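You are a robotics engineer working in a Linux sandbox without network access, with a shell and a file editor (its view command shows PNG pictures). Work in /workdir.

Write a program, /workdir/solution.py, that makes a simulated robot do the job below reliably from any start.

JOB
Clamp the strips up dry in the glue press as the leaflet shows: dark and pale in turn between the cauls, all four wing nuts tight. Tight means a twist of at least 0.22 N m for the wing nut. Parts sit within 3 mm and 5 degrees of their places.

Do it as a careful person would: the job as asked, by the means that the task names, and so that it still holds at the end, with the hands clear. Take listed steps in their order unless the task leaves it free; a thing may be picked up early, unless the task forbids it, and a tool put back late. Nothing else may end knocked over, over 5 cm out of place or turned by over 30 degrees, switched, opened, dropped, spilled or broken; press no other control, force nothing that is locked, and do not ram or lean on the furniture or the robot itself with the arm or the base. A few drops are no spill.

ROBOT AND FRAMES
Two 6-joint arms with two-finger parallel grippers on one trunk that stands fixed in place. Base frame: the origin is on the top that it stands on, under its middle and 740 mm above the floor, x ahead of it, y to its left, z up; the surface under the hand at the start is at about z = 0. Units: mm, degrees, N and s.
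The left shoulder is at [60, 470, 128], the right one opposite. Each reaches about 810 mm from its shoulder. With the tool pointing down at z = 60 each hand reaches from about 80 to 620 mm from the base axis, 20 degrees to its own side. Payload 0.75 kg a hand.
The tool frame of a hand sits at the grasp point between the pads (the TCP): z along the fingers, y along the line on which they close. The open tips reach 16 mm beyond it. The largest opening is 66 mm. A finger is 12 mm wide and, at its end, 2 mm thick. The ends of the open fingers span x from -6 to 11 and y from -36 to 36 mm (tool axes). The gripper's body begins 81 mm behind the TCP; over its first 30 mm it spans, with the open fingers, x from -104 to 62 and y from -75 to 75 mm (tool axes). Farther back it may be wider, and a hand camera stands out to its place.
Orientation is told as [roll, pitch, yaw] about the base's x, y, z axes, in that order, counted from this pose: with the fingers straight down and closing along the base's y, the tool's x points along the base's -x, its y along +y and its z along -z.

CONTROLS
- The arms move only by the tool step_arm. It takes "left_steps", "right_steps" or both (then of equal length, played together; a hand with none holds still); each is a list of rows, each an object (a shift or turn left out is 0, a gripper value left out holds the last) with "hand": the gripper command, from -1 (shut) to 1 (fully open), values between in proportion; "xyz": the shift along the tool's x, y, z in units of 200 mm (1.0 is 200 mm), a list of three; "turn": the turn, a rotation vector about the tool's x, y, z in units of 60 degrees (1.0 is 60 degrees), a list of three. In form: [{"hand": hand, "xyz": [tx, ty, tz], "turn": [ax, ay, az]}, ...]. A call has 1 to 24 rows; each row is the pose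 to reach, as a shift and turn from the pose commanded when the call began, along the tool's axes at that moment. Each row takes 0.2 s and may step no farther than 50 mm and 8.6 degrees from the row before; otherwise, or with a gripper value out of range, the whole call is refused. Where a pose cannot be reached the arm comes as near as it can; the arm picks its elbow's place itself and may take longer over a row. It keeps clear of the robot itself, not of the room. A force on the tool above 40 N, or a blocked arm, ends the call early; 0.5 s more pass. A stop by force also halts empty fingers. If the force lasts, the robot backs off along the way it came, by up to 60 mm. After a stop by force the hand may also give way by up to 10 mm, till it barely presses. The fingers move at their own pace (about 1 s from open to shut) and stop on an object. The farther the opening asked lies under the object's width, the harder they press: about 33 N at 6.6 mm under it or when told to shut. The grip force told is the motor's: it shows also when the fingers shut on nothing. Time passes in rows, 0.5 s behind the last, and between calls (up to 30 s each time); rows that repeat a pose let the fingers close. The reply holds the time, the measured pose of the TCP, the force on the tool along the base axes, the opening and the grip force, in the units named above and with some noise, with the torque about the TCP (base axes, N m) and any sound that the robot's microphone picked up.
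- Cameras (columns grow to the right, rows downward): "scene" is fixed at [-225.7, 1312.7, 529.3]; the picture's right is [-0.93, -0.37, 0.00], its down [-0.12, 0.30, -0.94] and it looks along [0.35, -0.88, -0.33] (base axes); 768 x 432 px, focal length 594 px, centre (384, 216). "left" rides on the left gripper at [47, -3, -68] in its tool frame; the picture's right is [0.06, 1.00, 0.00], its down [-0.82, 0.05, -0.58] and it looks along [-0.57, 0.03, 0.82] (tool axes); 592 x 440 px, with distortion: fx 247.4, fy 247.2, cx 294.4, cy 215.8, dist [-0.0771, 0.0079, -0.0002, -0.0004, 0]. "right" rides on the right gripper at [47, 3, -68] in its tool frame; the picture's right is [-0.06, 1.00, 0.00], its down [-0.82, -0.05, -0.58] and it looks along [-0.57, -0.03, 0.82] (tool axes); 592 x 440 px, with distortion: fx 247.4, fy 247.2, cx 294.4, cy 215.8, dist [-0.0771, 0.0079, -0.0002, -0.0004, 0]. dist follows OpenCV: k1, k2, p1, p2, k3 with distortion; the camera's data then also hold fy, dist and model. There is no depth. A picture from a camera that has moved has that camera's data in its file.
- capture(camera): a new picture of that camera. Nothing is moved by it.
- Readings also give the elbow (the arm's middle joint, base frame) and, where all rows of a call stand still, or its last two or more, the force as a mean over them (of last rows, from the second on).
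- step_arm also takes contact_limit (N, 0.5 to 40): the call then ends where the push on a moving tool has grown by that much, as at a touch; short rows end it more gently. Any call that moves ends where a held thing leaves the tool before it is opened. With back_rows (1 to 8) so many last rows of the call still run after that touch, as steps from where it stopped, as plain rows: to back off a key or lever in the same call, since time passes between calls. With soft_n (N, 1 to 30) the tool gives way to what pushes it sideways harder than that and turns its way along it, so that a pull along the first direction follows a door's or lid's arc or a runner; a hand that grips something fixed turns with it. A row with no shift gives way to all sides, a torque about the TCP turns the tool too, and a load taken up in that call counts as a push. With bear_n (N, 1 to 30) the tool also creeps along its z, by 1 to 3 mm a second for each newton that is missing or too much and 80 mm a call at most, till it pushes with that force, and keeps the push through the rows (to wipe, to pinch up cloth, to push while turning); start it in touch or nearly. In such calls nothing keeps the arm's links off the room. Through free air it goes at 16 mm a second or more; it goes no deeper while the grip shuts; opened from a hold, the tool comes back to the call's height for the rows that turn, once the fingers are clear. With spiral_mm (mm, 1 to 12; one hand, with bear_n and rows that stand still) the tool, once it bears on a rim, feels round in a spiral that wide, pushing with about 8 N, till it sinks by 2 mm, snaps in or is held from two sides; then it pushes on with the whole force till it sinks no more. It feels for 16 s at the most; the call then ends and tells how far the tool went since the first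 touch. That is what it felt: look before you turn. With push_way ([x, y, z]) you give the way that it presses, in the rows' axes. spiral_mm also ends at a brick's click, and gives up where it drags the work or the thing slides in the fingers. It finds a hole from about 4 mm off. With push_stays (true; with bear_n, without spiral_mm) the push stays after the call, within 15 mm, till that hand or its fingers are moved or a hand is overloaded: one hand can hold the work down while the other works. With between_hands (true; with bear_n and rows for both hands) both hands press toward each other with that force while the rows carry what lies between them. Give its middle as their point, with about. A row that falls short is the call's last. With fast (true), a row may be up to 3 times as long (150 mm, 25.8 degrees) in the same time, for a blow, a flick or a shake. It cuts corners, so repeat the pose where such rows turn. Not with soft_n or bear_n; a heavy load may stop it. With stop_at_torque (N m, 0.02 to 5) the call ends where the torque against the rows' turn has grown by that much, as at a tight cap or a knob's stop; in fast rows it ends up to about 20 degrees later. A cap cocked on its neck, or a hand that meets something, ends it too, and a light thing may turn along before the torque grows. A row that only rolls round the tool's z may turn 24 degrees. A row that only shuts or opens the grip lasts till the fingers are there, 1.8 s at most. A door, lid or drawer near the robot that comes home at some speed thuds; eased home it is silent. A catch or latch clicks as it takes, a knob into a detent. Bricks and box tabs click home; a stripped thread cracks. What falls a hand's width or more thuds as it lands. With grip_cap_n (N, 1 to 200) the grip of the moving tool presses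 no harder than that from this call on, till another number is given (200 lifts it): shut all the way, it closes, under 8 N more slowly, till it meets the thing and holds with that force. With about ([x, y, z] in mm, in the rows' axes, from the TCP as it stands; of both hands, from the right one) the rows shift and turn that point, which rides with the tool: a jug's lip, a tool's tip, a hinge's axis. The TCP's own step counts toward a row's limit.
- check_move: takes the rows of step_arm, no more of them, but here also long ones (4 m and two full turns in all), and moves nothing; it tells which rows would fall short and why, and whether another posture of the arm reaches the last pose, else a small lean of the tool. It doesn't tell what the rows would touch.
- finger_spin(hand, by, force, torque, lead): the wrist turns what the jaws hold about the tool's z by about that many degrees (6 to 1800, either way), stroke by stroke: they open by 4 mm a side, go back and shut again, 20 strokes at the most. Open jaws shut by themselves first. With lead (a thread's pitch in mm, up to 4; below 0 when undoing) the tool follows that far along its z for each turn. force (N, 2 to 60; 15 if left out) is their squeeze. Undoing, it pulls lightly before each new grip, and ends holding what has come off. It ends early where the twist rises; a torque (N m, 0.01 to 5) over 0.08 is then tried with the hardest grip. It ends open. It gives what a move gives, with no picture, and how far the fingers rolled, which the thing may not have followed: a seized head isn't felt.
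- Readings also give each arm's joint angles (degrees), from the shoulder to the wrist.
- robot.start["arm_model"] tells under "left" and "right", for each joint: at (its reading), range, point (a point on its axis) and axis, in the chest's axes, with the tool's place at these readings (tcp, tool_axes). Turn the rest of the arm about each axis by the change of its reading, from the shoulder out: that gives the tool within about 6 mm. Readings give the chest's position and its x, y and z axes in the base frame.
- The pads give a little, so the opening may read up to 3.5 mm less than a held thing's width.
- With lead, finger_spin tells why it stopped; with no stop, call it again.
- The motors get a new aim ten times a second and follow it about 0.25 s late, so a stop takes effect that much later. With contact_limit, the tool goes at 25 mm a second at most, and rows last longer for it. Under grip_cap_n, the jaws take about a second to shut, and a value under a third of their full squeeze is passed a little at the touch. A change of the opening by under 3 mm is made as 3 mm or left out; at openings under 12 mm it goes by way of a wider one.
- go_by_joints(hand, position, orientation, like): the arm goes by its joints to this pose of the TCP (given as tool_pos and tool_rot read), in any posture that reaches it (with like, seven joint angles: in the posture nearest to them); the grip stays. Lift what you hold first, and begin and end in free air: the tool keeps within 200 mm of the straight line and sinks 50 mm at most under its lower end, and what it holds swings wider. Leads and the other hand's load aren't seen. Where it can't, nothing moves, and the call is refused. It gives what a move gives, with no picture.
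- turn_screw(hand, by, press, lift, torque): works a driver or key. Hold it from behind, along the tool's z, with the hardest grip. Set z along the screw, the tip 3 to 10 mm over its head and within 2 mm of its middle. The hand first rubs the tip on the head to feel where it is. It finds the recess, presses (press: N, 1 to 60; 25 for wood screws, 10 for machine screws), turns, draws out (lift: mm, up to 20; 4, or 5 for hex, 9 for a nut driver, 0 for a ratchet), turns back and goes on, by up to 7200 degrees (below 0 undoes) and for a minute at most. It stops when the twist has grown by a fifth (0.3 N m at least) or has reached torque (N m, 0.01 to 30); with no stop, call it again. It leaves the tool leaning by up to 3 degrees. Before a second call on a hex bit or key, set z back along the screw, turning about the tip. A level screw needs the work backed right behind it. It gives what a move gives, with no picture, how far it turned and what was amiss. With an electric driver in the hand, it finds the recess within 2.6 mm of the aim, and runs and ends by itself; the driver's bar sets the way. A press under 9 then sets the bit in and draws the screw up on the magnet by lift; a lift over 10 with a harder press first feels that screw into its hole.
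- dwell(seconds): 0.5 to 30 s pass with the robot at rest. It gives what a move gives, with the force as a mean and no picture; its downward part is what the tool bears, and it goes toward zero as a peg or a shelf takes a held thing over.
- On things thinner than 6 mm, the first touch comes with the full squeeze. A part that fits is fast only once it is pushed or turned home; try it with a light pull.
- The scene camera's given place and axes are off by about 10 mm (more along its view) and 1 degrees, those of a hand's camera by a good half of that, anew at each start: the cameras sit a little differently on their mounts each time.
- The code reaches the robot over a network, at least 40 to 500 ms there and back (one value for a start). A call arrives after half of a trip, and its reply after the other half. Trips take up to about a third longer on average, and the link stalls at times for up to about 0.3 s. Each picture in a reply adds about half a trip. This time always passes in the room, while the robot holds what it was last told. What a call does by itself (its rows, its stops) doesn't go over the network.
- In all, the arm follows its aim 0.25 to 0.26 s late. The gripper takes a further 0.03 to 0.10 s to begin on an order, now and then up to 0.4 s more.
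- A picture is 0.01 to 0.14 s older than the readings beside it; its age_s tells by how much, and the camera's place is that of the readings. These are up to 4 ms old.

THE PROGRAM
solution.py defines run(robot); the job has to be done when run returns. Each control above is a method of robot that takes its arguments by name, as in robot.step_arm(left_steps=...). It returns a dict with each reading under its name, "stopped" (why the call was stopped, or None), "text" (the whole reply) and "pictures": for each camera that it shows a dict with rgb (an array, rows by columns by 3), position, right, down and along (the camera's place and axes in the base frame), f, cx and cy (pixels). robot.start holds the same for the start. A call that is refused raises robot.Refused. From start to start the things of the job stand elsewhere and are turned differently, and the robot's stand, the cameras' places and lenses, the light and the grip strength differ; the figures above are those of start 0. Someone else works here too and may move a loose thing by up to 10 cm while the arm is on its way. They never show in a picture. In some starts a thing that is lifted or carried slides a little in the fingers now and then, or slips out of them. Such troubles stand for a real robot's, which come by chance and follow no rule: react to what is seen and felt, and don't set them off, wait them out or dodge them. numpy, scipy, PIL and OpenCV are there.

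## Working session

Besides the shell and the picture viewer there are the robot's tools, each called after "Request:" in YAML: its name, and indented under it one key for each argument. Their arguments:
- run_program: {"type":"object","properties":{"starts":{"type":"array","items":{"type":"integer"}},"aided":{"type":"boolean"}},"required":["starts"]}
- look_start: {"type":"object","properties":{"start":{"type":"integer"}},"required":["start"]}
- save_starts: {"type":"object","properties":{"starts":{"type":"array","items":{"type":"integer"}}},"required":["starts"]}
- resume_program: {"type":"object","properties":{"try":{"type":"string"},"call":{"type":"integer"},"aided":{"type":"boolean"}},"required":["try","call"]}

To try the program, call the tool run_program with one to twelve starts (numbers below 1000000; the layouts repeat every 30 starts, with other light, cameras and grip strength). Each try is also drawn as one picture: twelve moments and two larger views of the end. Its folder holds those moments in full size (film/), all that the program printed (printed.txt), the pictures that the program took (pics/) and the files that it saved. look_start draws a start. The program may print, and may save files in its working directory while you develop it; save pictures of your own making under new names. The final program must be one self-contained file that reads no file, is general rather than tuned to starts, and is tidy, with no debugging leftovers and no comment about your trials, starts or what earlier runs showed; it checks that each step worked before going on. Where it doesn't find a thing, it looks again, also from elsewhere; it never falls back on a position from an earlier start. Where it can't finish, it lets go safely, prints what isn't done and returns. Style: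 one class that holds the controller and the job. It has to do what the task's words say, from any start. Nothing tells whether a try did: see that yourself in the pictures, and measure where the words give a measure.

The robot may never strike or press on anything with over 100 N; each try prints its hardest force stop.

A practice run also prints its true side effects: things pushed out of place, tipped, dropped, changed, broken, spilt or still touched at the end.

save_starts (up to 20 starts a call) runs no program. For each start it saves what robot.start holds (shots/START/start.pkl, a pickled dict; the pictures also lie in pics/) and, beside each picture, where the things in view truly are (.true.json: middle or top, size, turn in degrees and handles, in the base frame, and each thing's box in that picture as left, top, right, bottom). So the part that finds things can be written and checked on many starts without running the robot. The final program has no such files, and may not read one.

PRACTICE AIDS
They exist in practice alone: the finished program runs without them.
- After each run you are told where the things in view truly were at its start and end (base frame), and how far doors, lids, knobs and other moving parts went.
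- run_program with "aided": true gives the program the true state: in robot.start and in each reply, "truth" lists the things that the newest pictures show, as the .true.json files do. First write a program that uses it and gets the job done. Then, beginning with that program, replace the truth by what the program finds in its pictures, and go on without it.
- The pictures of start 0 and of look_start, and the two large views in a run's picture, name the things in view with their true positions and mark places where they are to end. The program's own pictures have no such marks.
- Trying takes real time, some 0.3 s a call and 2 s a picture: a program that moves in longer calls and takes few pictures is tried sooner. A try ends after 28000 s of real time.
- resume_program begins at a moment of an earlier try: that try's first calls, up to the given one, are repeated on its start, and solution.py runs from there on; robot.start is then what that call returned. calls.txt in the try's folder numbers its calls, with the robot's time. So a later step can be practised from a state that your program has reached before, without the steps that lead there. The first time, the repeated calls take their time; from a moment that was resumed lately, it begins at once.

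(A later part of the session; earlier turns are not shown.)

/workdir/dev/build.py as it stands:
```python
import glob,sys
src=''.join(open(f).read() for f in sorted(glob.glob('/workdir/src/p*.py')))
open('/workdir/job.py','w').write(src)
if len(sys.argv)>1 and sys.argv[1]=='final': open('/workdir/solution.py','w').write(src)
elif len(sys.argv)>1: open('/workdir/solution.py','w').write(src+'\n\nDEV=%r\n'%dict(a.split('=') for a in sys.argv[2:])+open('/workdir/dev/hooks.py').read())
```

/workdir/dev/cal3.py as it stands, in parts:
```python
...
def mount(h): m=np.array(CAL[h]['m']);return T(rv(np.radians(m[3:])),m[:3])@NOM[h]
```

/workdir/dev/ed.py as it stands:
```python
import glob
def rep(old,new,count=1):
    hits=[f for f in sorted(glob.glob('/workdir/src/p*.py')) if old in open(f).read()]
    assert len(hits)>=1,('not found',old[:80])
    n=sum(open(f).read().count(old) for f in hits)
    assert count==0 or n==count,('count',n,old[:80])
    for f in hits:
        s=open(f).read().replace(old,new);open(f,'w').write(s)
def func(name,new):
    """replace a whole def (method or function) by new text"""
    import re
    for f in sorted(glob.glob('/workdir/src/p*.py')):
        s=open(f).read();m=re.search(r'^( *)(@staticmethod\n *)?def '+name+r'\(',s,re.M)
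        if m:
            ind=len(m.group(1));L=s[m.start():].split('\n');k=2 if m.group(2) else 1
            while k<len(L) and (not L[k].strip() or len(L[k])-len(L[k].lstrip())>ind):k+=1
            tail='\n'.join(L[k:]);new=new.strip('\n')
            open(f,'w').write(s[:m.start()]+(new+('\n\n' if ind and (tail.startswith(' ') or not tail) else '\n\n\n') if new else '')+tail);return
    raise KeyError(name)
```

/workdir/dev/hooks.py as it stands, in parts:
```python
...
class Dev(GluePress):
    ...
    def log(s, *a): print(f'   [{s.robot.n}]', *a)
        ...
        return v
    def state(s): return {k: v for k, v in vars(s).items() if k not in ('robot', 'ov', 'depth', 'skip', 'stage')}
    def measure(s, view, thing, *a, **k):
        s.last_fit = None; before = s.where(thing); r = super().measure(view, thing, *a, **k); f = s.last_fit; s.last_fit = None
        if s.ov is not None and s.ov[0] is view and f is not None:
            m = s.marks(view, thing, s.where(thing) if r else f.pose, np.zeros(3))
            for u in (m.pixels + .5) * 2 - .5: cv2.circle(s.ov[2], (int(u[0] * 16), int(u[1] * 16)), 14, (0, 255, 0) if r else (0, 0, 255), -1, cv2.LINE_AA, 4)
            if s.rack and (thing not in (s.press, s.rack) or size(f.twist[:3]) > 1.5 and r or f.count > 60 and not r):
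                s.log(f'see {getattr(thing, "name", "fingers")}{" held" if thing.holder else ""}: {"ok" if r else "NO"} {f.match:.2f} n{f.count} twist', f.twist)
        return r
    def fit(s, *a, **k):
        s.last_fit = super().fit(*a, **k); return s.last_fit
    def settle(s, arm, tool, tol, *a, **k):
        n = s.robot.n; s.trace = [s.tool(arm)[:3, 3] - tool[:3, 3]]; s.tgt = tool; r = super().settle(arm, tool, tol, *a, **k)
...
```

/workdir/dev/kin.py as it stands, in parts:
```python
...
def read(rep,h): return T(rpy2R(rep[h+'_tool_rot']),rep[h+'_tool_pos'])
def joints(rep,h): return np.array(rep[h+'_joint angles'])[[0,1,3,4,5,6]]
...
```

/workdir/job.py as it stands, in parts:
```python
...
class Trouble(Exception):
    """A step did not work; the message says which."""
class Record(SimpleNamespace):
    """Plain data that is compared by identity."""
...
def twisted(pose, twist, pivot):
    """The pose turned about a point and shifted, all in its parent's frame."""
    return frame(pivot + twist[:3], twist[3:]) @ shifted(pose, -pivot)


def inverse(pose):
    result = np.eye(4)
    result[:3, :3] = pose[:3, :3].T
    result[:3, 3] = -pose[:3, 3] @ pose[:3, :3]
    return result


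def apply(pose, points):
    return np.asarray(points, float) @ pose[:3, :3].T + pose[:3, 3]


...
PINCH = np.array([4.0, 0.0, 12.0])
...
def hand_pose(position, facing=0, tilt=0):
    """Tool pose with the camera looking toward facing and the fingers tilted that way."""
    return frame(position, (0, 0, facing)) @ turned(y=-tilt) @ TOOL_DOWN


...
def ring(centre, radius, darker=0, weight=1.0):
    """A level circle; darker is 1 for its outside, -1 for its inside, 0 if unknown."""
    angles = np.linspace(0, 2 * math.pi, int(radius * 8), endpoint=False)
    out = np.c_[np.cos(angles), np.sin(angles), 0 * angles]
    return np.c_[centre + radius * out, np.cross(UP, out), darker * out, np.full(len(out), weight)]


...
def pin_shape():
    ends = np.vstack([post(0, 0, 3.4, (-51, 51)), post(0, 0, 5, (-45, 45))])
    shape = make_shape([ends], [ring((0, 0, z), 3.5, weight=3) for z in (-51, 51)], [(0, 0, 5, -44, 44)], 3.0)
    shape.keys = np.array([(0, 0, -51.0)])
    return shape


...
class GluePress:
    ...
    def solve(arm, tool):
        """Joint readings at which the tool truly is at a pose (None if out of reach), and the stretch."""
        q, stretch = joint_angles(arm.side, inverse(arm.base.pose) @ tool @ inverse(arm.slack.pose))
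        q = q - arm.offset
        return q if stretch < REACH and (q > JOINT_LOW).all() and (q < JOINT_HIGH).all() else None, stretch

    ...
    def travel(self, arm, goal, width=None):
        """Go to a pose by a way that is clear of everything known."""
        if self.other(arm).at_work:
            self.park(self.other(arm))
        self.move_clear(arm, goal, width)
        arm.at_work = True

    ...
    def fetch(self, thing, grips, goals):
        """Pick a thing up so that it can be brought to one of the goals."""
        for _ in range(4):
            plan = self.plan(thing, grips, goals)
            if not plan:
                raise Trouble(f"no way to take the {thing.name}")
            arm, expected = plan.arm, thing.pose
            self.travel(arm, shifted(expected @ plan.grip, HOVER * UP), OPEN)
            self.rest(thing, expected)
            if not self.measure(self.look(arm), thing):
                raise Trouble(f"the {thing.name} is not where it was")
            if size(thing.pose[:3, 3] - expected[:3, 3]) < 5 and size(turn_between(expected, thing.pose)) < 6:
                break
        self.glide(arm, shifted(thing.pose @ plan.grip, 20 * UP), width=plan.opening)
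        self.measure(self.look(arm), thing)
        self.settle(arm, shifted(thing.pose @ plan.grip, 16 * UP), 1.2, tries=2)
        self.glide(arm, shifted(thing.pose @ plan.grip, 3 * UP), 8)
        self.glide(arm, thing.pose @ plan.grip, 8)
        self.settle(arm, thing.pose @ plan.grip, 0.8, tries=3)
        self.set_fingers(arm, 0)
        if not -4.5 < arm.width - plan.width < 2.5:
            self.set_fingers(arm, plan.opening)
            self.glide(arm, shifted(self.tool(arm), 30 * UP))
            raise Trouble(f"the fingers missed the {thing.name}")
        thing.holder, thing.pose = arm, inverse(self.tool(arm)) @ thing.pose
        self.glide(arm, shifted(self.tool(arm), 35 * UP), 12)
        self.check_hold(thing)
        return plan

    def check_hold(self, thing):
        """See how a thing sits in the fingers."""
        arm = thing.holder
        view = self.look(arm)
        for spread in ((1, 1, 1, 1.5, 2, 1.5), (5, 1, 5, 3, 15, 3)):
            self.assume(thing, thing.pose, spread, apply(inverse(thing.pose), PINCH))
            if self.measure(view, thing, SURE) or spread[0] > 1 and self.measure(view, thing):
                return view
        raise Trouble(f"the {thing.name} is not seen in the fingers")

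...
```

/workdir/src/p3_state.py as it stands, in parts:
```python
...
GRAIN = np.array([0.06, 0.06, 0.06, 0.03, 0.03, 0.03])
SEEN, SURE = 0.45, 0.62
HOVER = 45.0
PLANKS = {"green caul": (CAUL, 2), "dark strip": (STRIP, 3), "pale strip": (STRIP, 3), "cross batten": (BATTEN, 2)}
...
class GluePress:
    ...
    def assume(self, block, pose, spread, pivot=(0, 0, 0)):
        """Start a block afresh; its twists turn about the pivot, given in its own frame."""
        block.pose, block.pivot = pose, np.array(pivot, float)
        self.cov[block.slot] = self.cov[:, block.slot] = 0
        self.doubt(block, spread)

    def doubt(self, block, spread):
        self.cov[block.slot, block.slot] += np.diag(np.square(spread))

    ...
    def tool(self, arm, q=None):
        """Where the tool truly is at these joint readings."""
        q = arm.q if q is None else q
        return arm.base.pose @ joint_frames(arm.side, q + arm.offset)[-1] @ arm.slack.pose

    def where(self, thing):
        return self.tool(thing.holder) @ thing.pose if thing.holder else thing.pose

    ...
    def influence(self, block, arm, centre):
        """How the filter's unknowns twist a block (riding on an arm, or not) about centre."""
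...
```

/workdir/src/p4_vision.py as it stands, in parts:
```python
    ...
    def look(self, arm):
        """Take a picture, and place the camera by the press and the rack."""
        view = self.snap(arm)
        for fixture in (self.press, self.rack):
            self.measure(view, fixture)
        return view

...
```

View /workdir/v/m.png

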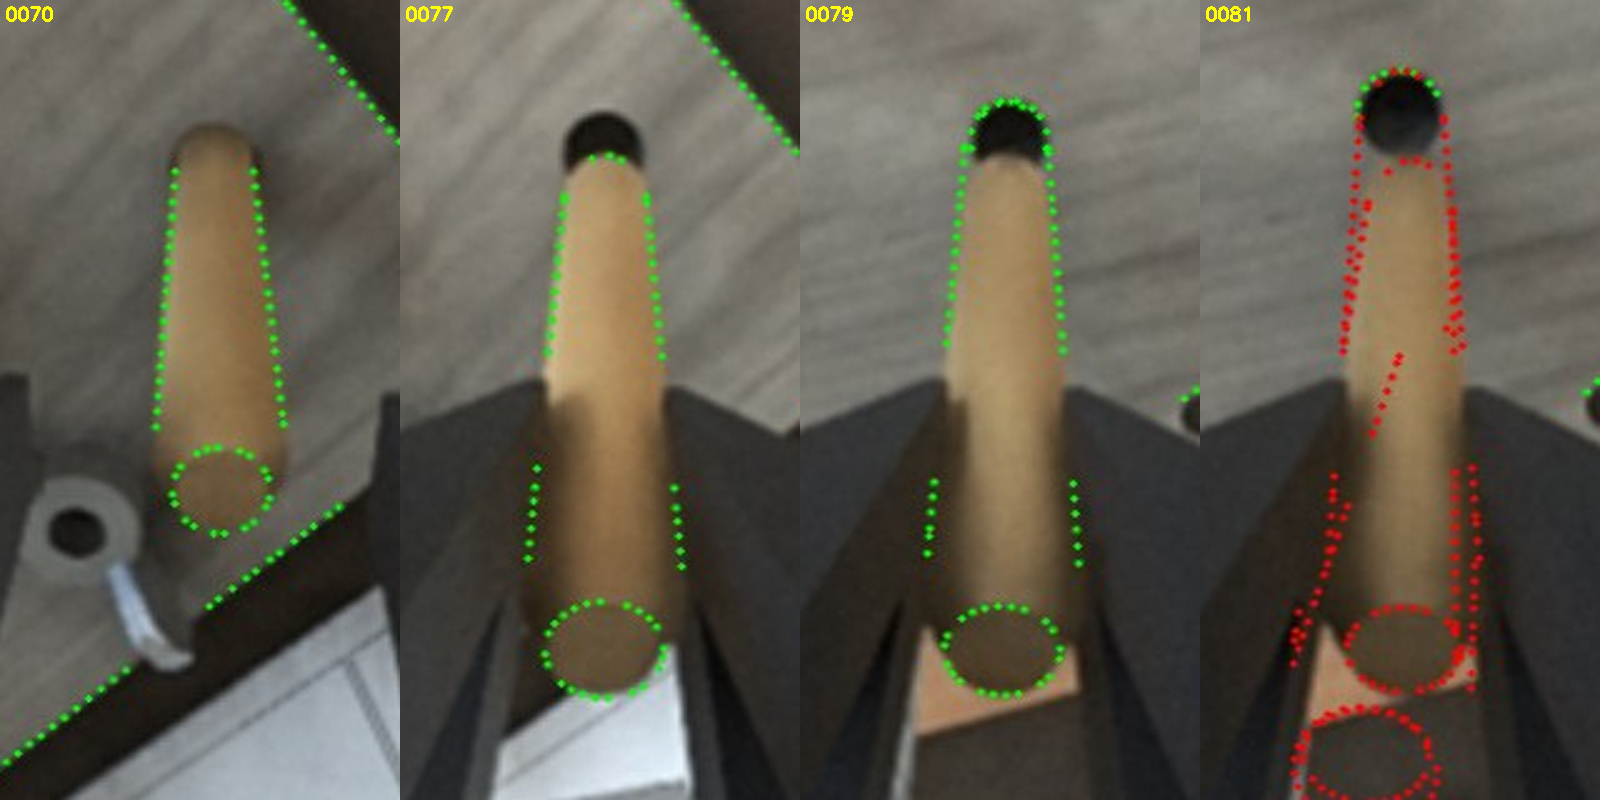

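```bash
cd /workdir/dev; cat > e1.py <<'E'
from ed import *
rep('[ring((0, 0, z), 3.5, weight=3) for z in (-51, 51)]','[ring((0, 0, -51), 3.5, 1, 3), ring((0, 0, 51), 3.5, 0, 2)]')
func('measure','''
    def trial(self, view, thing):
        """Fit a thing to the arm's present view, within what the filter allows."""
        arm, pose = view.arm, self.where(thing)
        view.camera = self.tool(arm) @ arm.mount.pose
        pivot = apply(pose, thing.pivot)
        effect = self.influence(thing, thing.holder, pivot) - self.influence(arm.mount, arm, pivot)
        before = effect @ self.cov @ effect.T + np.diag(GRAIN ** 2)
        return Record(**vars(self.fit([view], thing, pose, pivot, before)), effect=effect, before=before)

    def learn(self, view, fit):
        gain = np.linalg.solve(fit.before, fit.effect @ self.cov).T
        change = gain @ fit.twist
        self.cov -= gain @ (fit.before - fit.cov) @ gain.T
        self.cov = (self.cov + self.cov.T) / 2
        for block in self.blocks:
            if block.pose is not None:
                block.pose = twisted(block.pose, change[block.slot], apply(block.pose, block.pivot))
        for arm in self.arms:
            arm.offset = arm.offset + change[arm.joints.slot]
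        view.camera = self.tool(view.arm) @ view.arm.mount.pose

    def measure(self, view, thing, least=SEEN, shifts=()):
        """Learn from a thing in a view if it matches; it may have moved by one of the shifts (spreads)."""
        cov, options = self.cov, []
        for rank, spread in enumerate([np.zeros(6), *shifts]):
            self.cov = cov.copy()
            self.doubt(thing, spread) if rank else None
            fit = self.trial(view, thing)
            options.append((fit.match - 0.05 * rank, fit, self.cov))
        _, fit, self.cov = max(options, key=lambda option: option[0])
        if fit.match < least:
            self.cov = cov
            return None
        self.learn(view, fit)
        return fit
''')
func('check_hold','''
    def check_hold(self, thing):
        """See how a thing sits in the fingers."""
        view = self.look(thing.holder)
        if not self.measure(view, thing, shifts=SLIPS):
            raise Trouble(f"the {thing.name} is not seen in the fingers")
        return view
''')
rep('''        thing.holder, thing.pose = arm, inverse(self.tool(arm)) @ thing.pose
''','''        thing.holder, pose = arm, inverse(self.tool(arm)) @ thing.pose
        self.assume(thing, pose, (0.8, 1, 0.8, 1.5, 1.5, 1.5), apply(inverse(pose), PINCH))
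''')
rep('''SEEN, SURE = 0.45, 0.62
''','''SLIPS = ((1.5, 0.3, 1.5, 1, 3, 1), (6, 0.5, 6, 2, 15, 2))
SEEN, SURE = 0.45, 0.62
''')
E
python3 e1.py; python3 - <<'E'
s=open('/workdir/dev/hooks.py').read()
s=s.replace('''    def fit(s, *a, **k):
        s.last_fit = super().fit(*a, **k); return s.last_fit
''','''    def trial(s, *a, **k):
        f = super().trial(*a, **k); s.trials.append(f); return f
''')
s=s.replace("s.last_fit = None; before = s.where(thing); r = super().measure(view, thing, *a, **k); f = s.last_fit; s.last_fit = None","s.trials = []; r = super().measure(view, thing, *a, **k); f = r or max(s.trials, key=lambda f: f.match); ms = '/'.join(f'{t.match:.2f}' + '*' * (t is f and len(s.trials) > 1) for t in s.trials); s.trials = []")
s=s.replace('{f.match:.2f} n{f.count} twist','{ms} n{f.count} twist')
s=s.replace("('robot', 'ov', 'depth', 'skip', 'stage')","('robot', 'ov', 'depth', 'skip', 'stage', 'last_fit', 'trials')")
open('/workdir/dev/hooks.py','w').write(s)
E
python3 build.py dev resume=/workdir/runs/008_start0/state_01_65.pkl; ls /workdir/runs/008_start0; head -3 /workdir/runs/008_start0/calls.txt; sed -n 63,68p /workdir/runs/008_start0/calls.txt
```

```text
calls.txt
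film
film.png
moves.txt
ov
pics
printed.txt
solution.py
state_01_65.pkl
views
1 3.0 s step_arm
2 6.1 s step_arm
3 10.4 s step_arm
63 128.5 s capture
64 130.0 s step_arm
65 130.1 s capture
66 151.9 s step_arm
67 155.6 s step_arm
68 155.7 s capture
```

Request:
resume_program:
  try: "008_start0"
  call: 65

```text
start 0: the program ran to its end; ended at 250 s after 69 calls; force stops 0; side effects: none; picture: runs/009_start0/film.png
truly, at the start (base frame, mm): green caul middle [263.0, 175.0, 6.0], turned 1.0 degrees; dark strip middle [328.0, 257.0, 5.0], turned 3.0 degrees; pale strip middle [304.0, -261.0, 5.0], turned 4.0 degrees; dark strip middle [298.0, 332.0, 5.0], turned 5.0 degrees; pale strip middle [288.0, -334.0, 5.0], turned 0.0 degrees; dark strip middle [359.0, 498.0, 5.0], turned -117.0 degrees; pale strip middle [293.0, -448.0, 5.0], turned -152.0 degrees; green caul middle [216.0, -178.0, 6.0], turned 4.0 degrees; cross batten middle [338.0, 69.0, 8.0], turned -83.0 degrees; cross batten middle [326.0, -71.0, 8.0], turned -87.0 degrees; guide pin middle [452.0, 140.0, 54.0], turned -89.0 degrees; guide pin middle [455.0, -140.0, 54.0], turned -89.0 degrees; wide washer middle [425.0, 93.0, 28.0], turned -89.0 degrees; wide washer middle [426.0, 31.0, 28.0], turned -89.0 degrees; wide washer middle [426.0, -31.0, 28.0], turned -89.0 degrees; wide washer middle [427.0, -93.0, 28.0], turned -89.0 degrees
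truly, at the end (base frame, mm): green caul middle [263.0, 175.0, 6.0], turned 1.0 degrees; dark strip middle [328.0, 257.0, 5.0], turned 3.0 degrees; pale strip middle [304.0, -261.0, 5.0], turned 4.0 degrees; dark strip middle [298.0, 332.0, 5.0], turned 5.0 degrees; pale strip middle [288.0, -334.0, 5.0], turned 0.0 degrees; dark strip middle [359.0, 498.0, 5.0], turned -117.0 degrees; pale strip middle [293.0, -448.0, 5.0], turned -152.0 degrees; green caul middle [216.0, -178.0, 6.0], turned 4.0 degrees; cross batten middle [338.0, 69.0, 8.0], turned -83.0 degrees; cross batten middle [326.0, -71.0, 8.0], turned -87.0 degrees; guide pin middle [243.0, 88.0, 57.0], turned -60.0 degrees; guide pin middle [243.0, -88.0, 57.0], turned -120.0 degrees; wide washer middle [425.0, 93.0, 28.0], turned -90.0 degrees; wide washer middle [425.0, 31.0, 28.0], turned -90.0 degrees; wide washer middle [426.0, -31.0, 28.0], turned -90.0 degrees; wide washer middle [426.0, -93.0, 28.0], turned -90.0 degrees
 see guide pin held: ok 0.71*/0.72/0.73 n61 twist [ 0.9   0.25 -0.85 -0.15  0.34  0.01]
   [82] see guide pin held: ok 0.73*/0.74/0.71 n62 twist [ 0.14 -0.07 -0.27  0.09  0.04 -0.02]
   [84] settle 1 -> 0.30 (tol 1.5) [-1.5 -1.1 -0.7] [-0.4 -0.1 -0.5]
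   [85] see guide pin held: ok 0.73*/0.73/0.47 n62 twist [ 0.15  0.   -0.24  0.04  0.06 -0.02]
   [91] settle 5 -> 1.39 (tol 0.7) [ 0.6 -0.3 -0.1] [ 0.9  0.5 -0.2] [0.1 0.4 0.1] [-0.3 -0.6 -0.2] [-0.4 -0.5 -0.2] [0.4 0.3 2.1]
pin short by -1.1541800874674522 [0.52 0.11 6.84]
pin short by -0.9447235673048766 [ 0.63 -0.12 -0.95]
pin short by -0.038803523126979655 [ 0.64 -0.2  -4.05]
pin short by 3.849528589366372 [ 1.26 -1.1  -4.16]
   [98] see guide pin: ok 0.71 n46 twist [ 0.25  0.03 -2.96  0.06  0.41 -0.03]
   [100] see guide pin: ok 0.68 n56 twist [-0.13 -0.12  1.4   0.05 -0.36  0.01]
   [102] see guide pin: ok 0.75 n72 twist [ 0.56 -0.15  0.02 -0.07 -0.38 -0.02]
pin [ 0.45 -0.13 -1.52] 0.2714196055630123
== stage 3 set_pin [(0, -88)] call 102 wall 28 cpu 6
   [102] plan guide pin: right cost 0.5 gap 26.7 fall 0.0 open 26 | at [ 458. -134.   97.] lean 0 q6 -4 str 549 -> at [246. -85. 102.] lean 0 q6 51 str 464 (0.8s)
   [105] see guide pin: ok 0.73 n45 twist [ 0.57  0.97 -1.49 -0.09 -0.13  0.17]
   [107] see guide pin: ok 0.66 n60 twist [ 0.42  0.45  0.01  0.06 -0.06  0.09]
   [109] settle 2 -> 1.09 (tol 1.2) [ 0.6 -0.6  4.3] [-1.1 -1.  -2.3] [ 0.3  0.7 -1.4]
   [113] settle 2 -> 0.45 (tol 0.8) [-0.9 -0.8  0.5] [ 0.9  0.5 -0.6] [0.2 0.  0.7]
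   [114] grip 8.5 force 33.1
   [116] see guide pin held: ok 0.63*/0.63/0.45 n75 twist [-0.    0.23 -0.8  -0.15  0.63 -0.  ]
   [118] see guide pin held: ok 0.77*/0.77/0.77 n73 twist [-0.11 -0.24  0.   -0.08  0.08  0.04]
   [119] settle 0 -> 1.41 (tol 1.5) [-0.1  1.5  1.4]
   [120] see guide pin held: ok 0.76*/0.76/0.75 n73 twist [ 0.02 -0.11 -0.08 -0.03  0.08  0.03]
   [123] settle 2 -> 0.45 (tol 0.7) [-0.4 -0.  -1.7] [-0.9  1.2  1.4] [-0.1 -0.7 -0.1]
pin short by 1.8603733818087846 [ 1.11 -0.07  9.86]
pin short by 2.185617079918849 [ 1.27 -0.18  2.19]
pin short by 1.7983590220962995 [ 1.17 -0.24 -2.2 ]
pin short by 3.8758370209099624 [ 1.18  0.33 -4.12]
   [130] see guide pin: ok 0.78 n53 twist [ 0.42 -0.43 -4.6  -0.29  1.02  0.08]
   [132] see guide pin: ok 0.71 n55 twist [ 0.32  0.23  1.61  0.04 -0.54  0.04]
   [134] see guide pin: ok 0.79 n71 twist [-0.39 -0.02  1.67  0.01 -0.57 -0.05]
pin [ 0.25 -0.14 -1.43] 0.1832358786040978
end: call 134 pics 16 wall 58 cpu 11
```

```bash
cd /workdir; python3 - <<'E'
import numpy as np
np.set_printoptions(precision=2,suppress=True,linewidth=220,formatter={'float':lambda x:'%5.2f'%x})
M=np.loadtxt('runs/009_start0/moves.txt')
prev={}
for r in M:
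    n,side,sp,free=r[:4];q0,qt,q,cmd,way,err=r[4:10],r[10:16],r[16:22],r[22:28],r[28:34],r[34:]
    dc=cmd-prev.get(side,cmd);prev[side]=cmd
    if np.abs(qt-q0).max()<15: print(int(n),'want',qt-q0,'got',q-q0,'dcmd',dc,'cmd-q',cmd-q)
E
```

```text
69 want [-0.13  0.24  4.37 -0.25 -4.44 -0.20] got [-0.04  0.23  4.72 -0.37 -4.39 -0.52] dcmd [-0.11  0.28  5.40 -0.57 -4.29 -0.21] cmd-q [-0.01 -0.23 -0.90 -0.17  0.44 -0.08]
71 want [-0.20  0.61 -0.58  0.35  0.08  0.26] got [-0.05  0.79 -1.05  0.13  0.23  0.49] dcmd [-0.41  0.59 -1.62  0.52  0.07  0.73] cmd-q [-0.41 -0.41 -1.45  0.25  0.21  0.18]
72 want [-0.16 -0.18  0.46  0.21 -0.15 -0.23] got [-0.32 -0.22  0.84  0.39 -0.31 -0.16] dcmd [-0.16 -1.45  1.24  0.21  0.01 -0.60] cmd-q [-0.24 -1.65 -1.04  0.07  0.52 -0.26]
73 want [ 0.17  0.40  1.49 -0.18 -2.08 -0.07] got [-0.03  0.31  1.05 -0.08 -1.86 -0.25] dcmd [ 0.40  1.65  1.49 -0.40 -2.08 -0.07] cmd-q [ 0.19 -0.32 -0.60 -0.25  0.31 -0.08]
74 want [ 0.20  0.18  0.84 -0.10 -0.73  0.18] got [ 0.08 -0.01  1.59 -0.31 -1.30  0.21] dcmd [ 0.20  0.18  0.85 -0.10 -0.73  0.50] cmd-q [ 0.32 -0.13 -1.34 -0.04  0.88  0.21]
75 want [ 0.13  0.19 -0.74  0.21  0.57 -0.02] got [ 0.20  0.67 -1.39  0.09  0.93  0.19] dcmd [ 0.13  0.19 -1.18  0.38  0.15 -0.02] cmd-q [ 0.26 -0.61 -1.13  0.24  0.10  0.00]
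76 want [-0.06 -0.48  0.65  0.11 -0.37 -0.21] got [-0.02 -0.10 -0.02  0.39  0.43 -0.17] dcmd [-0.43 -1.63  0.76  0.11  0.23 -0.41] cmd-q [-0.15 -2.14 -0.35 -0.04 -0.10 -0.24]
77 want [-0.04 -0.38  0.66 -0.28 -0.80 -0.04] got [-0.01 -0.53  0.64 -0.27 -0.81  0.02] dcmd [-0.04 -0.38  0.66 -0.36 -0.80 -0.04] cmd-q [-0.18 -1.98 -0.32 -0.13 -0.08 -0.30]
79 want [ 0.00 -0.75 -5.41 -0.00  6.16  0.00] got [ 0.01 -0.73 -4.95 -0.11  5.78 -0.04] dcmd [-0.11 -0.85 -5.76  0.01  5.84 -0.11] cmd-q [-0.19 -1.99 -1.26 -0.02  0.10 -0.26]
83 want [ 0.22  1.01  1.75 -0.02 -2.39  0.24] got [ 0.47  1.20  1.63 -0.03 -2.30  0.59] dcmd [ 0.22  1.01  1.67 -0.00 -2.33  0.23] cmd-q [ 0.19 -0.13 -0.49 -0.10  0.08 -0.03]
84 want [-0.25 -0.19  0.13  0.01 -0.09 -0.35] got [-0.11 -0.26  0.34 -0.18 -0.35 -0.17] dcmd [-0.64 -1.38  0.13  0.01 -0.09 -0.68] cmd-q [-0.34 -1.26 -0.70  0.10  0.33 -0.54]
86 want [-0.09  0.15  0.47  0.17 -0.62 -0.01] got [-0.07  0.22  0.38 -0.00 -0.65  0.03] dcmd [-0.12  1.32  0.40  0.21 -0.51 -0.12] cmd-q [-0.37 -0.17 -0.61  0.30  0.36 -0.57]
87 want [-0.02 -0.07  0.09  0.17  0.03 -0.03] got [-0.26  0.01  0.01  0.39  0.16 -0.36] dcmd [-0.02 -1.20  0.09  0.17  0.03 -0.03] cmd-q [-0.13 -1.37 -0.53  0.08  0.23 -0.25]
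88 want [ 0.24 -0.08  0.08 -0.22 -0.13  0.32] got [ 0.07 -0.02 -0.03  0.08  0.11 -0.05] dcmd [ 0.59 -0.08  0.08 -0.23 -0.13  0.60] cmd-q [ 0.39 -1.43 -0.43 -0.23 -0.00  0.40]
89 want [ 0.17 -0.06  0.10 -0.30 -0.24  0.38] got [ 0.25 -0.01  0.08 -0.32 -0.31  0.43] dcmd [ 0.17 -0.06  0.10 -0.30 -0.24  0.38] cmd-q [ 0.31 -1.48 -0.41 -0.21  0.07  0.34]
90 want [-0.08 -0.04  0.03  0.02  0.08 -0.06] got [-0.02 -0.08  0.11  0.06 -0.11 -0.04] dcmd [-0.48 -0.04  0.03  0.02  0.12 -0.49] cmd-q [-0.15 -1.44 -0.49 -0.25  0.30 -0.11]
91 want [-0.06  0.03 -0.08 -0.04  0.19 -0.02] got [-0.02 -0.06 -0.36 -0.27  0.60  0.05] dcmd [-0.06  0.03 -0.88 -0.04  0.19 -0.02] cmd-q [-0.19 -1.35 -1.01 -0.02 -0.10 -0.18]
92 want [-0.04  0.92  2.24  0.22 -3.19 -0.04] got [-0.06  1.01  2.35  0.14 -3.37 -0.08] dcmd [-0.04  2.06  2.90  0.28 -3.12 -0.04] cmd-q [-0.17 -0.29 -0.45  0.12  0.14 -0.14]
93 want [ 0.02  0.38  0.81  0.07 -1.20  0.06] got [ 0.04  0.56  0.73 -0.07 -1.21  0.16] dcmd [ 0.00  0.46  0.92 -0.01 -1.38  0.50] cmd-q [-0.20 -0.39 -0.26  0.18 -0.03  0.20]
94 want [-0.02  0.06  0.52  0.14 -0.68 -0.09] got [-0.04  0.25  0.25  0.08 -0.44 -0.07] dcmd [ 0.00  0.24  0.45 -0.00 -0.69 -0.47] cmd-q [-0.16 -0.39 -0.06  0.09 -0.28 -0.21]
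95 want [ 0.03  0.06  0.71  0.05 -0.92 -0.02] got [-0.00 -0.02  0.05 -0.04 -0.31  0.01] dcmd [ 0.00  0.25  0.43 -0.00 -0.68  0.01] cmd-q [-0.15 -0.12  0.32  0.12 -0.65 -0.21]
97 want [ 0.00 -1.83 -4.24  0.02  6.07 -0.07] got [-0.04 -1.57 -4.04  0.12  5.95 -0.08] dcmd [-0.05 -3.08 -5.56 -0.00  6.55 -0.08] cmd-q [-0.14 -1.62 -1.21 -0.06  0.01 -0.17]
106 want [-0.05  0.18  4.48 -0.21 -4.53 -0.26] got [-0.02  0.02  4.68 -0.54 -4.72 -0.18] dcmd [ 0.01  0.44  5.15 -0.60 -4.32 -0.28] cmd-q [ 0.17 -0.12 -0.48 -0.07  0.35 -0.45]
108 want [-0.06  0.10  0.66  0.40 -0.74 -0.17] got [-0.07  0.41  0.55  0.40 -0.22 -0.34] dcmd [-0.31  0.20  0.47  0.49 -0.61 -0.15] cmd-q [-0.14 -0.43 -0.37  0.08 -0.18 -0.29]
109 want [ 0.01 -0.32  0.12  0.00 -0.53  0.17] got [-0.01 -0.25  0.28  0.16 -0.91  0.05] dcmd [ 0.01 -1.61  0.12  0.00 -0.53  0.79] cmd-q [-0.12 -1.79 -0.53 -0.09  0.20  0.45]
110 want [ 0.02  0.27  1.76 -0.16 -1.87  0.13] got [ 0.02  0.05  2.03 -0.33 -2.00  0.21] dcmd [ 0.02  1.59  1.76 -0.23 -1.87  0.13] cmd-q [-0.11 -0.25 -0.80  0.01  0.33  0.38]
111 want [ 0.01  0.30  0.15  0.16 -0.38 -0.07] got [ 0.00  0.29  0.08  0.17  0.05  0.08] dcmd [ 0.01  0.30  0.15  0.15 -0.38 -0.71] cmd-q [-0.10 -0.24 -0.73 -0.02 -0.10 -0.41]
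112 want [ 0.01  0.01  0.07 -0.01 -0.44 -0.14] got [-0.02  0.13 -0.02  0.03 -0.63 -0.28] dcmd [ 0.01  0.02  0.07 -0.01 -0.43 -0.14] cmd-q [-0.06 -0.35 -0.64 -0.06  0.10 -0.27]
113 want [ 0.04 -0.11  0.09 -0.05  0.20  0.14] got [ 0.04 -0.23  0.16 -0.10  0.07  0.15] dcmd [ 0.03 -1.50  0.09 -0.05  0.32  0.78] cmd-q [-0.07 -1.62 -0.71 -0.01  0.34  0.37]
115 want [-0.01 -0.68 -5.51 -0.00  6.20  0.01] got [-0.02 -0.71 -5.56  0.13  6.40  0.09] dcmd [-0.04 -0.71 -6.36  0.20  6.21 -0.05] cmd-q [-0.06 -1.58 -1.54 -0.14  0.14  0.29]
119 want [ 0.07  0.71  1.68 -0.01 -2.22  0.11] got [ 0.19  1.00  1.00 -0.05 -1.66  0.35] dcmd [ 0.01  0.78  1.62  0.05 -2.13 -0.06] cmd-q [ 0.16 -0.29 -0.01  0.04 -0.22 -0.02]
121 want [-0.01 -0.19  1.23 -0.09 -1.29  0.03] got [ 0.11 -0.11  1.45 -0.25 -1.53  0.10] dcmd [-0.08 -1.16  1.23 -0.18 -1.29 -0.15] cmd-q [ 0.04 -1.40 -0.23  0.05  0.02 -0.09]
122 want [-0.12 -0.08 -0.21  0.16  0.23 -0.07] got [ 0.00 -0.08 -0.49  0.29  0.40 -0.02] dcmd [-0.37 -0.08 -1.25  0.22  0.34 -0.48] cmd-q [-0.33 -1.40 -0.98 -0.02 -0.05 -0.55]
123 want [-0.12 -0.00  0.28 -0.13 -0.17 -0.05] got [-0.20 -0.18  0.56 -0.01 -0.38  0.03] dcmd [-0.12 -0.00  1.17 -0.13 -0.19 -0.05] cmd-q [-0.25 -1.22 -0.38 -0.14  0.14 -0.62]
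124 want [ 0.10  1.00  1.67 -0.13 -2.57 -0.05] got [-0.02  0.93  1.42 -0.04 -2.24 -0.32] dcmd [ 0.10  1.98  1.67 -0.13 -2.57 -0.05] cmd-q [-0.13 -0.17 -0.12 -0.23 -0.19 -0.35]
125 want [ 0.13  0.54  1.17 -0.09 -1.71  0.29] got [-0.00  0.43  0.90 -0.04 -1.33  0.02] dcmd [ 0.28  0.46  0.92 -0.00 -1.38  0.49] cmd-q [ 0.15 -0.13 -0.10 -0.20 -0.24  0.12]
126 want [ 0.13  0.35  0.71 -0.06 -1.06  0.28] got [ 0.03  0.25  0.51 -0.02 -0.76  0.09] dcmd [ 0.00  0.24  0.44 -0.00 -0.69  0.01] cmd-q [ 0.13 -0.14 -0.17 -0.18 -0.17  0.04]
127 want [ 0.11  0.36  0.63 -0.04 -0.99  0.20] got [ 0.08  0.17  0.13 -0.09 -0.35  0.24] dcmd [ 0.00  0.25  0.43 -0.00 -0.68  0.01] cmd-q [ 0.06 -0.06  0.14 -0.09 -0.50 -0.19]
129 want [-0.03 -1.90 -4.14  0.01  6.04 -0.07] got [-0.01 -1.89 -3.94 -0.22  5.81  0.07] dcmd [-0.06 -3.11 -4.81 -0.01  5.82 -0.10] cmd-q [ 0.00 -1.23 -1.34  0.09  0.28 -0.29]
```

```bash
cd /workdir; python3 - <<'E'
import pickle,numpy as np
from job import *
np.set_printoptions(precision=3,suppress=True,linewidth=220)
L=pickle.load(open('runs/004_start0/log.pkl','rb'))
print(type(L),len(L))
e=L[3]; print(type(e), e.keys() if isinstance(e,dict) else [type(x) for x in e])
for e in L[2:5]:
    print(str({k:v for k,v in (e.items() if isinstance(e,dict) else enumerate(e))})[:1800]);print()
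E
```

```text
<class 'list'> 226
<class 'dict'> dict_keys(['kind', 'h', 'cmd', 'rep'])
{'kind': 'move', 'h': 'left', 'cmd': array([[ -0.643,   0.   ,   0.766, 380.   ],
       [ -0.   ,   1.   ,   0.   , 420.   ],
       [ -0.766,   0.   ,  -0.643, 300.   ],
       [  0.   ,   0.   ,   0.   ,   1.   ]]), 'rep': {'stopped': None, 'text': "t: 7.7\nleft_tool_pos: [379.5, 421.7, 298.6]\nleft_tool_rot: [-1.1, -49.6, 1.2]\nleft_wrist_force: [4.1, -0.3, 3.6]\nleft_mean force: [4.81, 0.08, 4.33]\nleft_ft_torque: [0.05, 0.22, -0.02]\nleft_width: 66.0\nleft_grasp_force: 0.0\nleft_joint angles: [15.9, -35.4, 0.0, 121.4, -16.3, 46.7, 22.5]\nleft_elbow: [-61.0, 503.9, 407.1]\nright_tool_pos: [300.8, -421.0, 249.7]\nright_tool_rot: [0.7, -0.1, -0.1]\nright_wrist_force: [4.5, 0.6, 2.8]\nright_mean force: [4.67, 2.0, 3.35]\nright_ft_torque: [-0.09, 0.01, -0.11]\nright_width: 66.0\nright_grasp_force: 0.1\nright_joint angles: [11.0, -21.5, 0.0, 107.5, 0.7, 93.7, 11.1]\nright_elbow: [7.0, -480.1, 429.1]\nleft joints allow a turn about the tool's z of: [190.0, -150.0]\nchest position: [-0.2, -0.1, 128.0]\nchest axes: [[1.0, 0.0, 0.0], [0.0, 1.0, 0.0], [0.0, 0.0, 1.0]]", 't': 7.7, 'left_tool_pos': [379.5, 421.7, 298.6], 'left_tool_rot': [-1.1, -49.6, 1.2], 'left_wrist_force': [4.1, -0.3, 3.6], 'left_mean force': [4.81, 0.08, 4.33], 'left_ft_torque': [0.05, 0.22, -0.02], 'left_width': 66.0, 'left_grasp_force': 0.0, 'left_joint angles': [15.9, -35.4, 0.0, 121.4, -16.3, 46.7, 22.5], 'left_elbow': [-61.0, 503.9, 407.1], 'right_tool_pos': [300.8, -421.0, 249.7], 'right_tool_rot': [0.7, -0.1, -0.1], 'right_wrist_force': [4.5, 0.6, 2.8], 'right_mean force': [4.67, 2.0, 3.35], 'right_ft_torque': [-0.09, 0.01, -0.11], 'right_width': 66.0, 'right_grasp_force': 0.1, 'right_joint angles': [11.0, -21.5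, 0.0, 107.5, 0.7, 93.7, 11.1], 'right_elbow': [7.0, -480.1, 429.1], "left joints allow 

{'kind': 'move', 'h': 'left', 'cmd': array([[ -0.643,   0.   ,   0.766, 380.   ],
       [ -0.   ,   1.   ,   0.   , 420.   ],
       [ -0.766,   0.   ,  -0.643, 300.   ],
       [  0.   ,   0.   ,   0.   ,   1.   ]]), 'rep': {'stopped': None, 'text': "t: 9.7\nleft_tool_pos: [379.3, 421.6, 298.3]\nleft_tool_rot: [-1.1, -49.6, 1.1]\nleft_wrist_force: [4.1, -1.0, 4.0]\nleft_mean force: [4.43, 0.5, 4.38]\nleft_ft_torque: [0.04, 0.17, -0.02]\nleft_width: 66.0\nleft_grasp_force: 0.1\nleft_joint angles: [15.9, -35.4, 0.0, 121.5, -16.4, 46.7, 22.5]\nleft_elbow: [-61.0, 503.9, 407.1]\nright_tool_pos: [300.6, -421.0, 249.5]\nright_tool_rot: [0.7, -0.1, -0.1]\nright_wrist_force: [4.1, 2.4, 3.3]\nright_mean force: [5.36, 2.19, 3.56]\nright_ft_torque: [-0.06, 0.03, -0.1]\nright_width: 66.0\nright_grasp_force: 0.1\nright_joint angles: [11.0, -21.5, 0.0, 107.6, 0.7, 93.7, 11.0]\nright_elbow: [7.0, -480.1, 429.1]\nleft joints allow a turn about the tool's z of: [190.0, -150.0]\nchest position: [-0.2, -0.1, 128.0]\nchest axes: [[1.0, 0.0, 0.0], [0.0, 1.0, 0.0], [0.0, 0.0, 1.0]]", 't': 9.7, 'left_tool_pos': [379.3, 421.6, 298.3], 'left_tool_rot': [-1.1, -49.6, 1.1], 'left_wrist_force': [4.1, -1.0, 4.0], 'left_mean force': [4.43, 0.5, 4.38], 'left_ft_torque': [0.04, 0.17, -0.02], 'left_width': 66.0, 'left_grasp_force': 0.1, 'left_joint angles': [15.9, -35.4, 0.0, 121.5, -16.4, 46.7, 22.5], 'left_elbow': [-61.0, 503.9, 407.1], 'right_tool_pos': [300.6, -421.0, 249.5], 'right_tool_rot': [0.7, -0.1, -0.1], 'right_wrist_force': [4.1, 2.4, 3.3], 'right_mean force': [5.36, 2.19, 3.56], 'right_ft_torque': [-0.06, 0.03, -0.1], 'right_width': 66.0, 'right_grasp_force': 0.1, 'right_joint angles': [11.0, -21.5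, 0.0, 107.6, 0.7, 93.7, 11.0], 'right_elbow': [7.0, -480.1, 429.1], "left joints allow a 

{'kind': 'pic', 'h': 'left', 'pic': {'position': array([296.5, 418.8, 306.9]), 'right': array([-0.044,  0.997, -0.058]), 'down': array([0.091, 0.062, 0.994]), 'along': array([ 0.995,  0.038, -0.094]), 'f': 247.4, 'cx': 294.4, 'cy': 215.8, 'fy': 247.2, 'dist': array([-0.077,  0.008, -0.   , -0.   ,  0.   ]), 'model': 'radial', 'age_s': 0.043, 'rgb': array([[[ 99, 103, 101],
        [100, 103, 104],
        [ 98, 100, 101],
        ...,
        [ 76,  67,  57],
        [ 76,  67,  56],
        [ 75,  68,  55]],

       [[ 99, 103, 101],
        [101, 104, 103],
        [100, 103, 103],
        ...,
        [ 70,  63,  52],
        [ 72,  64,  52],
        [ 75,  66,  54]],

       [[ 98, 102, 102],
        [ 98, 101, 100],
        [101, 103, 103],
        ...,
        [ 57,  48,  38],
        [ 58,  51,  40],
        [ 62,  53,  43]],

       ...,

       [[  0,   0,   0],
        [  0,   0,   0],
        [  0,   0,   0],
        ...,
        [ 23,  23,  22],
        [ 25,  25,  23],
        [ 23,  25,  22]],

       [[  4,   5,   3],
        [  0,   1,   0],
        [  0,   0,   0],
        ...,
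        [ 22,  21,  20],
        [ 22,  22,  20],
        [ 23,  24,  21]],

       [[  3,   5,   3],
        [  0,   2,   1],
        [  1,   1,   0],
        ...,
        [ 23,  22,  20],
        [ 23,  23,  21],
        [ 23,  22,  20]]], shape=(440, 592, 3), dtype=uint8)}, 'rep': {'stopped': None, 'text': "t: 9.7\nleft_tool_pos: [379.3, 421.6, 298.3]\nleft_tool_rot: [-1.1, -49.6, 1.1]\nleft_wrist_force: [4.1, -1.0, 4.0]\nleft_mean force: [4.43, 0.5, 4.38]\nleft_ft_torque: [0.04, 0.17, -0.02]\nleft_width: 66.0\nleft_grasp_force: 0.1\nleft_joint angles: [15.9, -35.4, 0.0, 121.5, -16.4, 46.7, 22.5]\nleft_elbow: [-61.0, 503.9, 407.1]\nright_tool_pos: [300.6, -421.0, 249.5]\nright
```

```bash
cd /workdir/dev; cat > x1.py <<'E'
import pickle
arm=s.arms[0]
s.travel(arm, hand_pose((260,60,190),-30,0))
log=[]
def go(tag,rows):
    r=s.robot.step_arm(left_steps=rows); log.append((tag,rows,r['t'],np.array(r['left_tool_pos']),np.array(r['left_tool_rot']),np.array(r['left_joint angles'])))
Z={'xyz':[0,0,0]}
for i in range(5): go('hold',[Z]*2)
for ax in (2,0,1):
    for d,n in ((0.4,12),(-0.4,24),(3,3),(-3,6),(3,3)):
        for i in range(n):
            v=[0,0,0];v[ax]=d/200; go(f'{ax} {d}',[{'xyz':v}]*3)
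    for i in range(3): go('hold',[Z]*3)
pickle.dump(log,open('log.pkl','wb'))
E
ls ../runs/009_start0; python3 build.py dev resume=/workdir/runs/009_start0/state_03_134.pkl exp=/workdir/dev/x1.py; tail -2 ../runs/009_start0/calls.txt
```

```text
calls.txt
film
film.png
moves.txt
ov
pics
printed.txt
solution.py
state_02_102.pkl
state_03_134.pkl
views
133 250.1 s step_arm
134 250.2 s capture
```

Request:
resume_program:
  try: "009_start0"
  call: 134

```text
start 0: the program ran to its end; ended at 452 s after 160 calls; force stops 0; side effects: none; picture: runs/010_start0/film.png
truly, at the start (base frame, mm): green caul middle [263.0, 175.0, 6.0], turned 1.0 degrees; dark strip middle [328.0, 257.0, 5.0], turned 3.0 degrees; pale strip middle [304.0, -261.0, 5.0], turned 4.0 degrees; dark strip middle [298.0, 332.0, 5.0], turned 5.0 degrees; pale strip middle [288.0, -334.0, 5.0], turned 0.0 degrees; dark strip middle [359.0, 498.0, 5.0], turned -117.0 degrees; pale strip middle [293.0, -448.0, 5.0], turned -152.0 degrees; green caul middle [216.0, -178.0, 6.0], turned 4.0 degrees; cross batten middle [338.0, 69.0, 8.0], turned -83.0 degrees; cross batten middle [326.0, -71.0, 8.0], turned -87.0 degrees; guide pin middle [452.0, 140.0, 54.0], turned -89.0 degrees; guide pin middle [455.0, -140.0, 54.0], turned -89.0 degrees; wide washer middle [425.0, 93.0, 28.0], turned -89.0 degrees; wide washer middle [426.0, 31.0, 28.0], turned -89.0 degrees; wide washer middle [426.0, -31.0, 28.0], turned -89.0 degrees; wide washer middle [427.0, -93.0, 28.0], turned -89.0 degrees
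truly, at the end (base frame, mm): green caul middle [263.0, 175.0, 6.0], turned 1.0 degrees; dark strip middle [328.0, 257.0, 5.0], turned 3.0 degrees; pale strip middle [304.0, -261.0, 5.0], turned 4.0 degrees; dark strip middle [298.0, 332.0, 5.0], turned 5.0 degrees; pale strip middle [288.0, -334.0, 5.0], turned 0.0 degrees; dark strip middle [359.0, 498.0, 5.0], turned -117.0 degrees; pale strip middle [293.0, -448.0, 5.0], turned -152.0 degrees; green caul middle [216.0, -178.0, 6.0], turned 4.0 degrees; cross batten middle [338.0, 69.0, 8.0], turned -83.0 degrees; cross batten middle [326.0, -71.0, 8.0], turned -87.0 degrees; guide pin middle [243.0, 88.0, 57.0], turned -60.0 degrees; wide washer middle [425.0, 93.0, 28.0], turned -90.0 degrees; wide washer middle [425.0, 31.0, 28.0], turned -90.0 degrees; wide washer middle [426.0, -31.0, 28.0], turned -90.0 degrees; wide washer middle [426.0, -93.0, 28.0], turned -90.0 degrees; wing nut middle [475.0, 93.0, 30.0], turned 0.0 degrees
end: call 294 pics 0 wall 52 cpu 1
```

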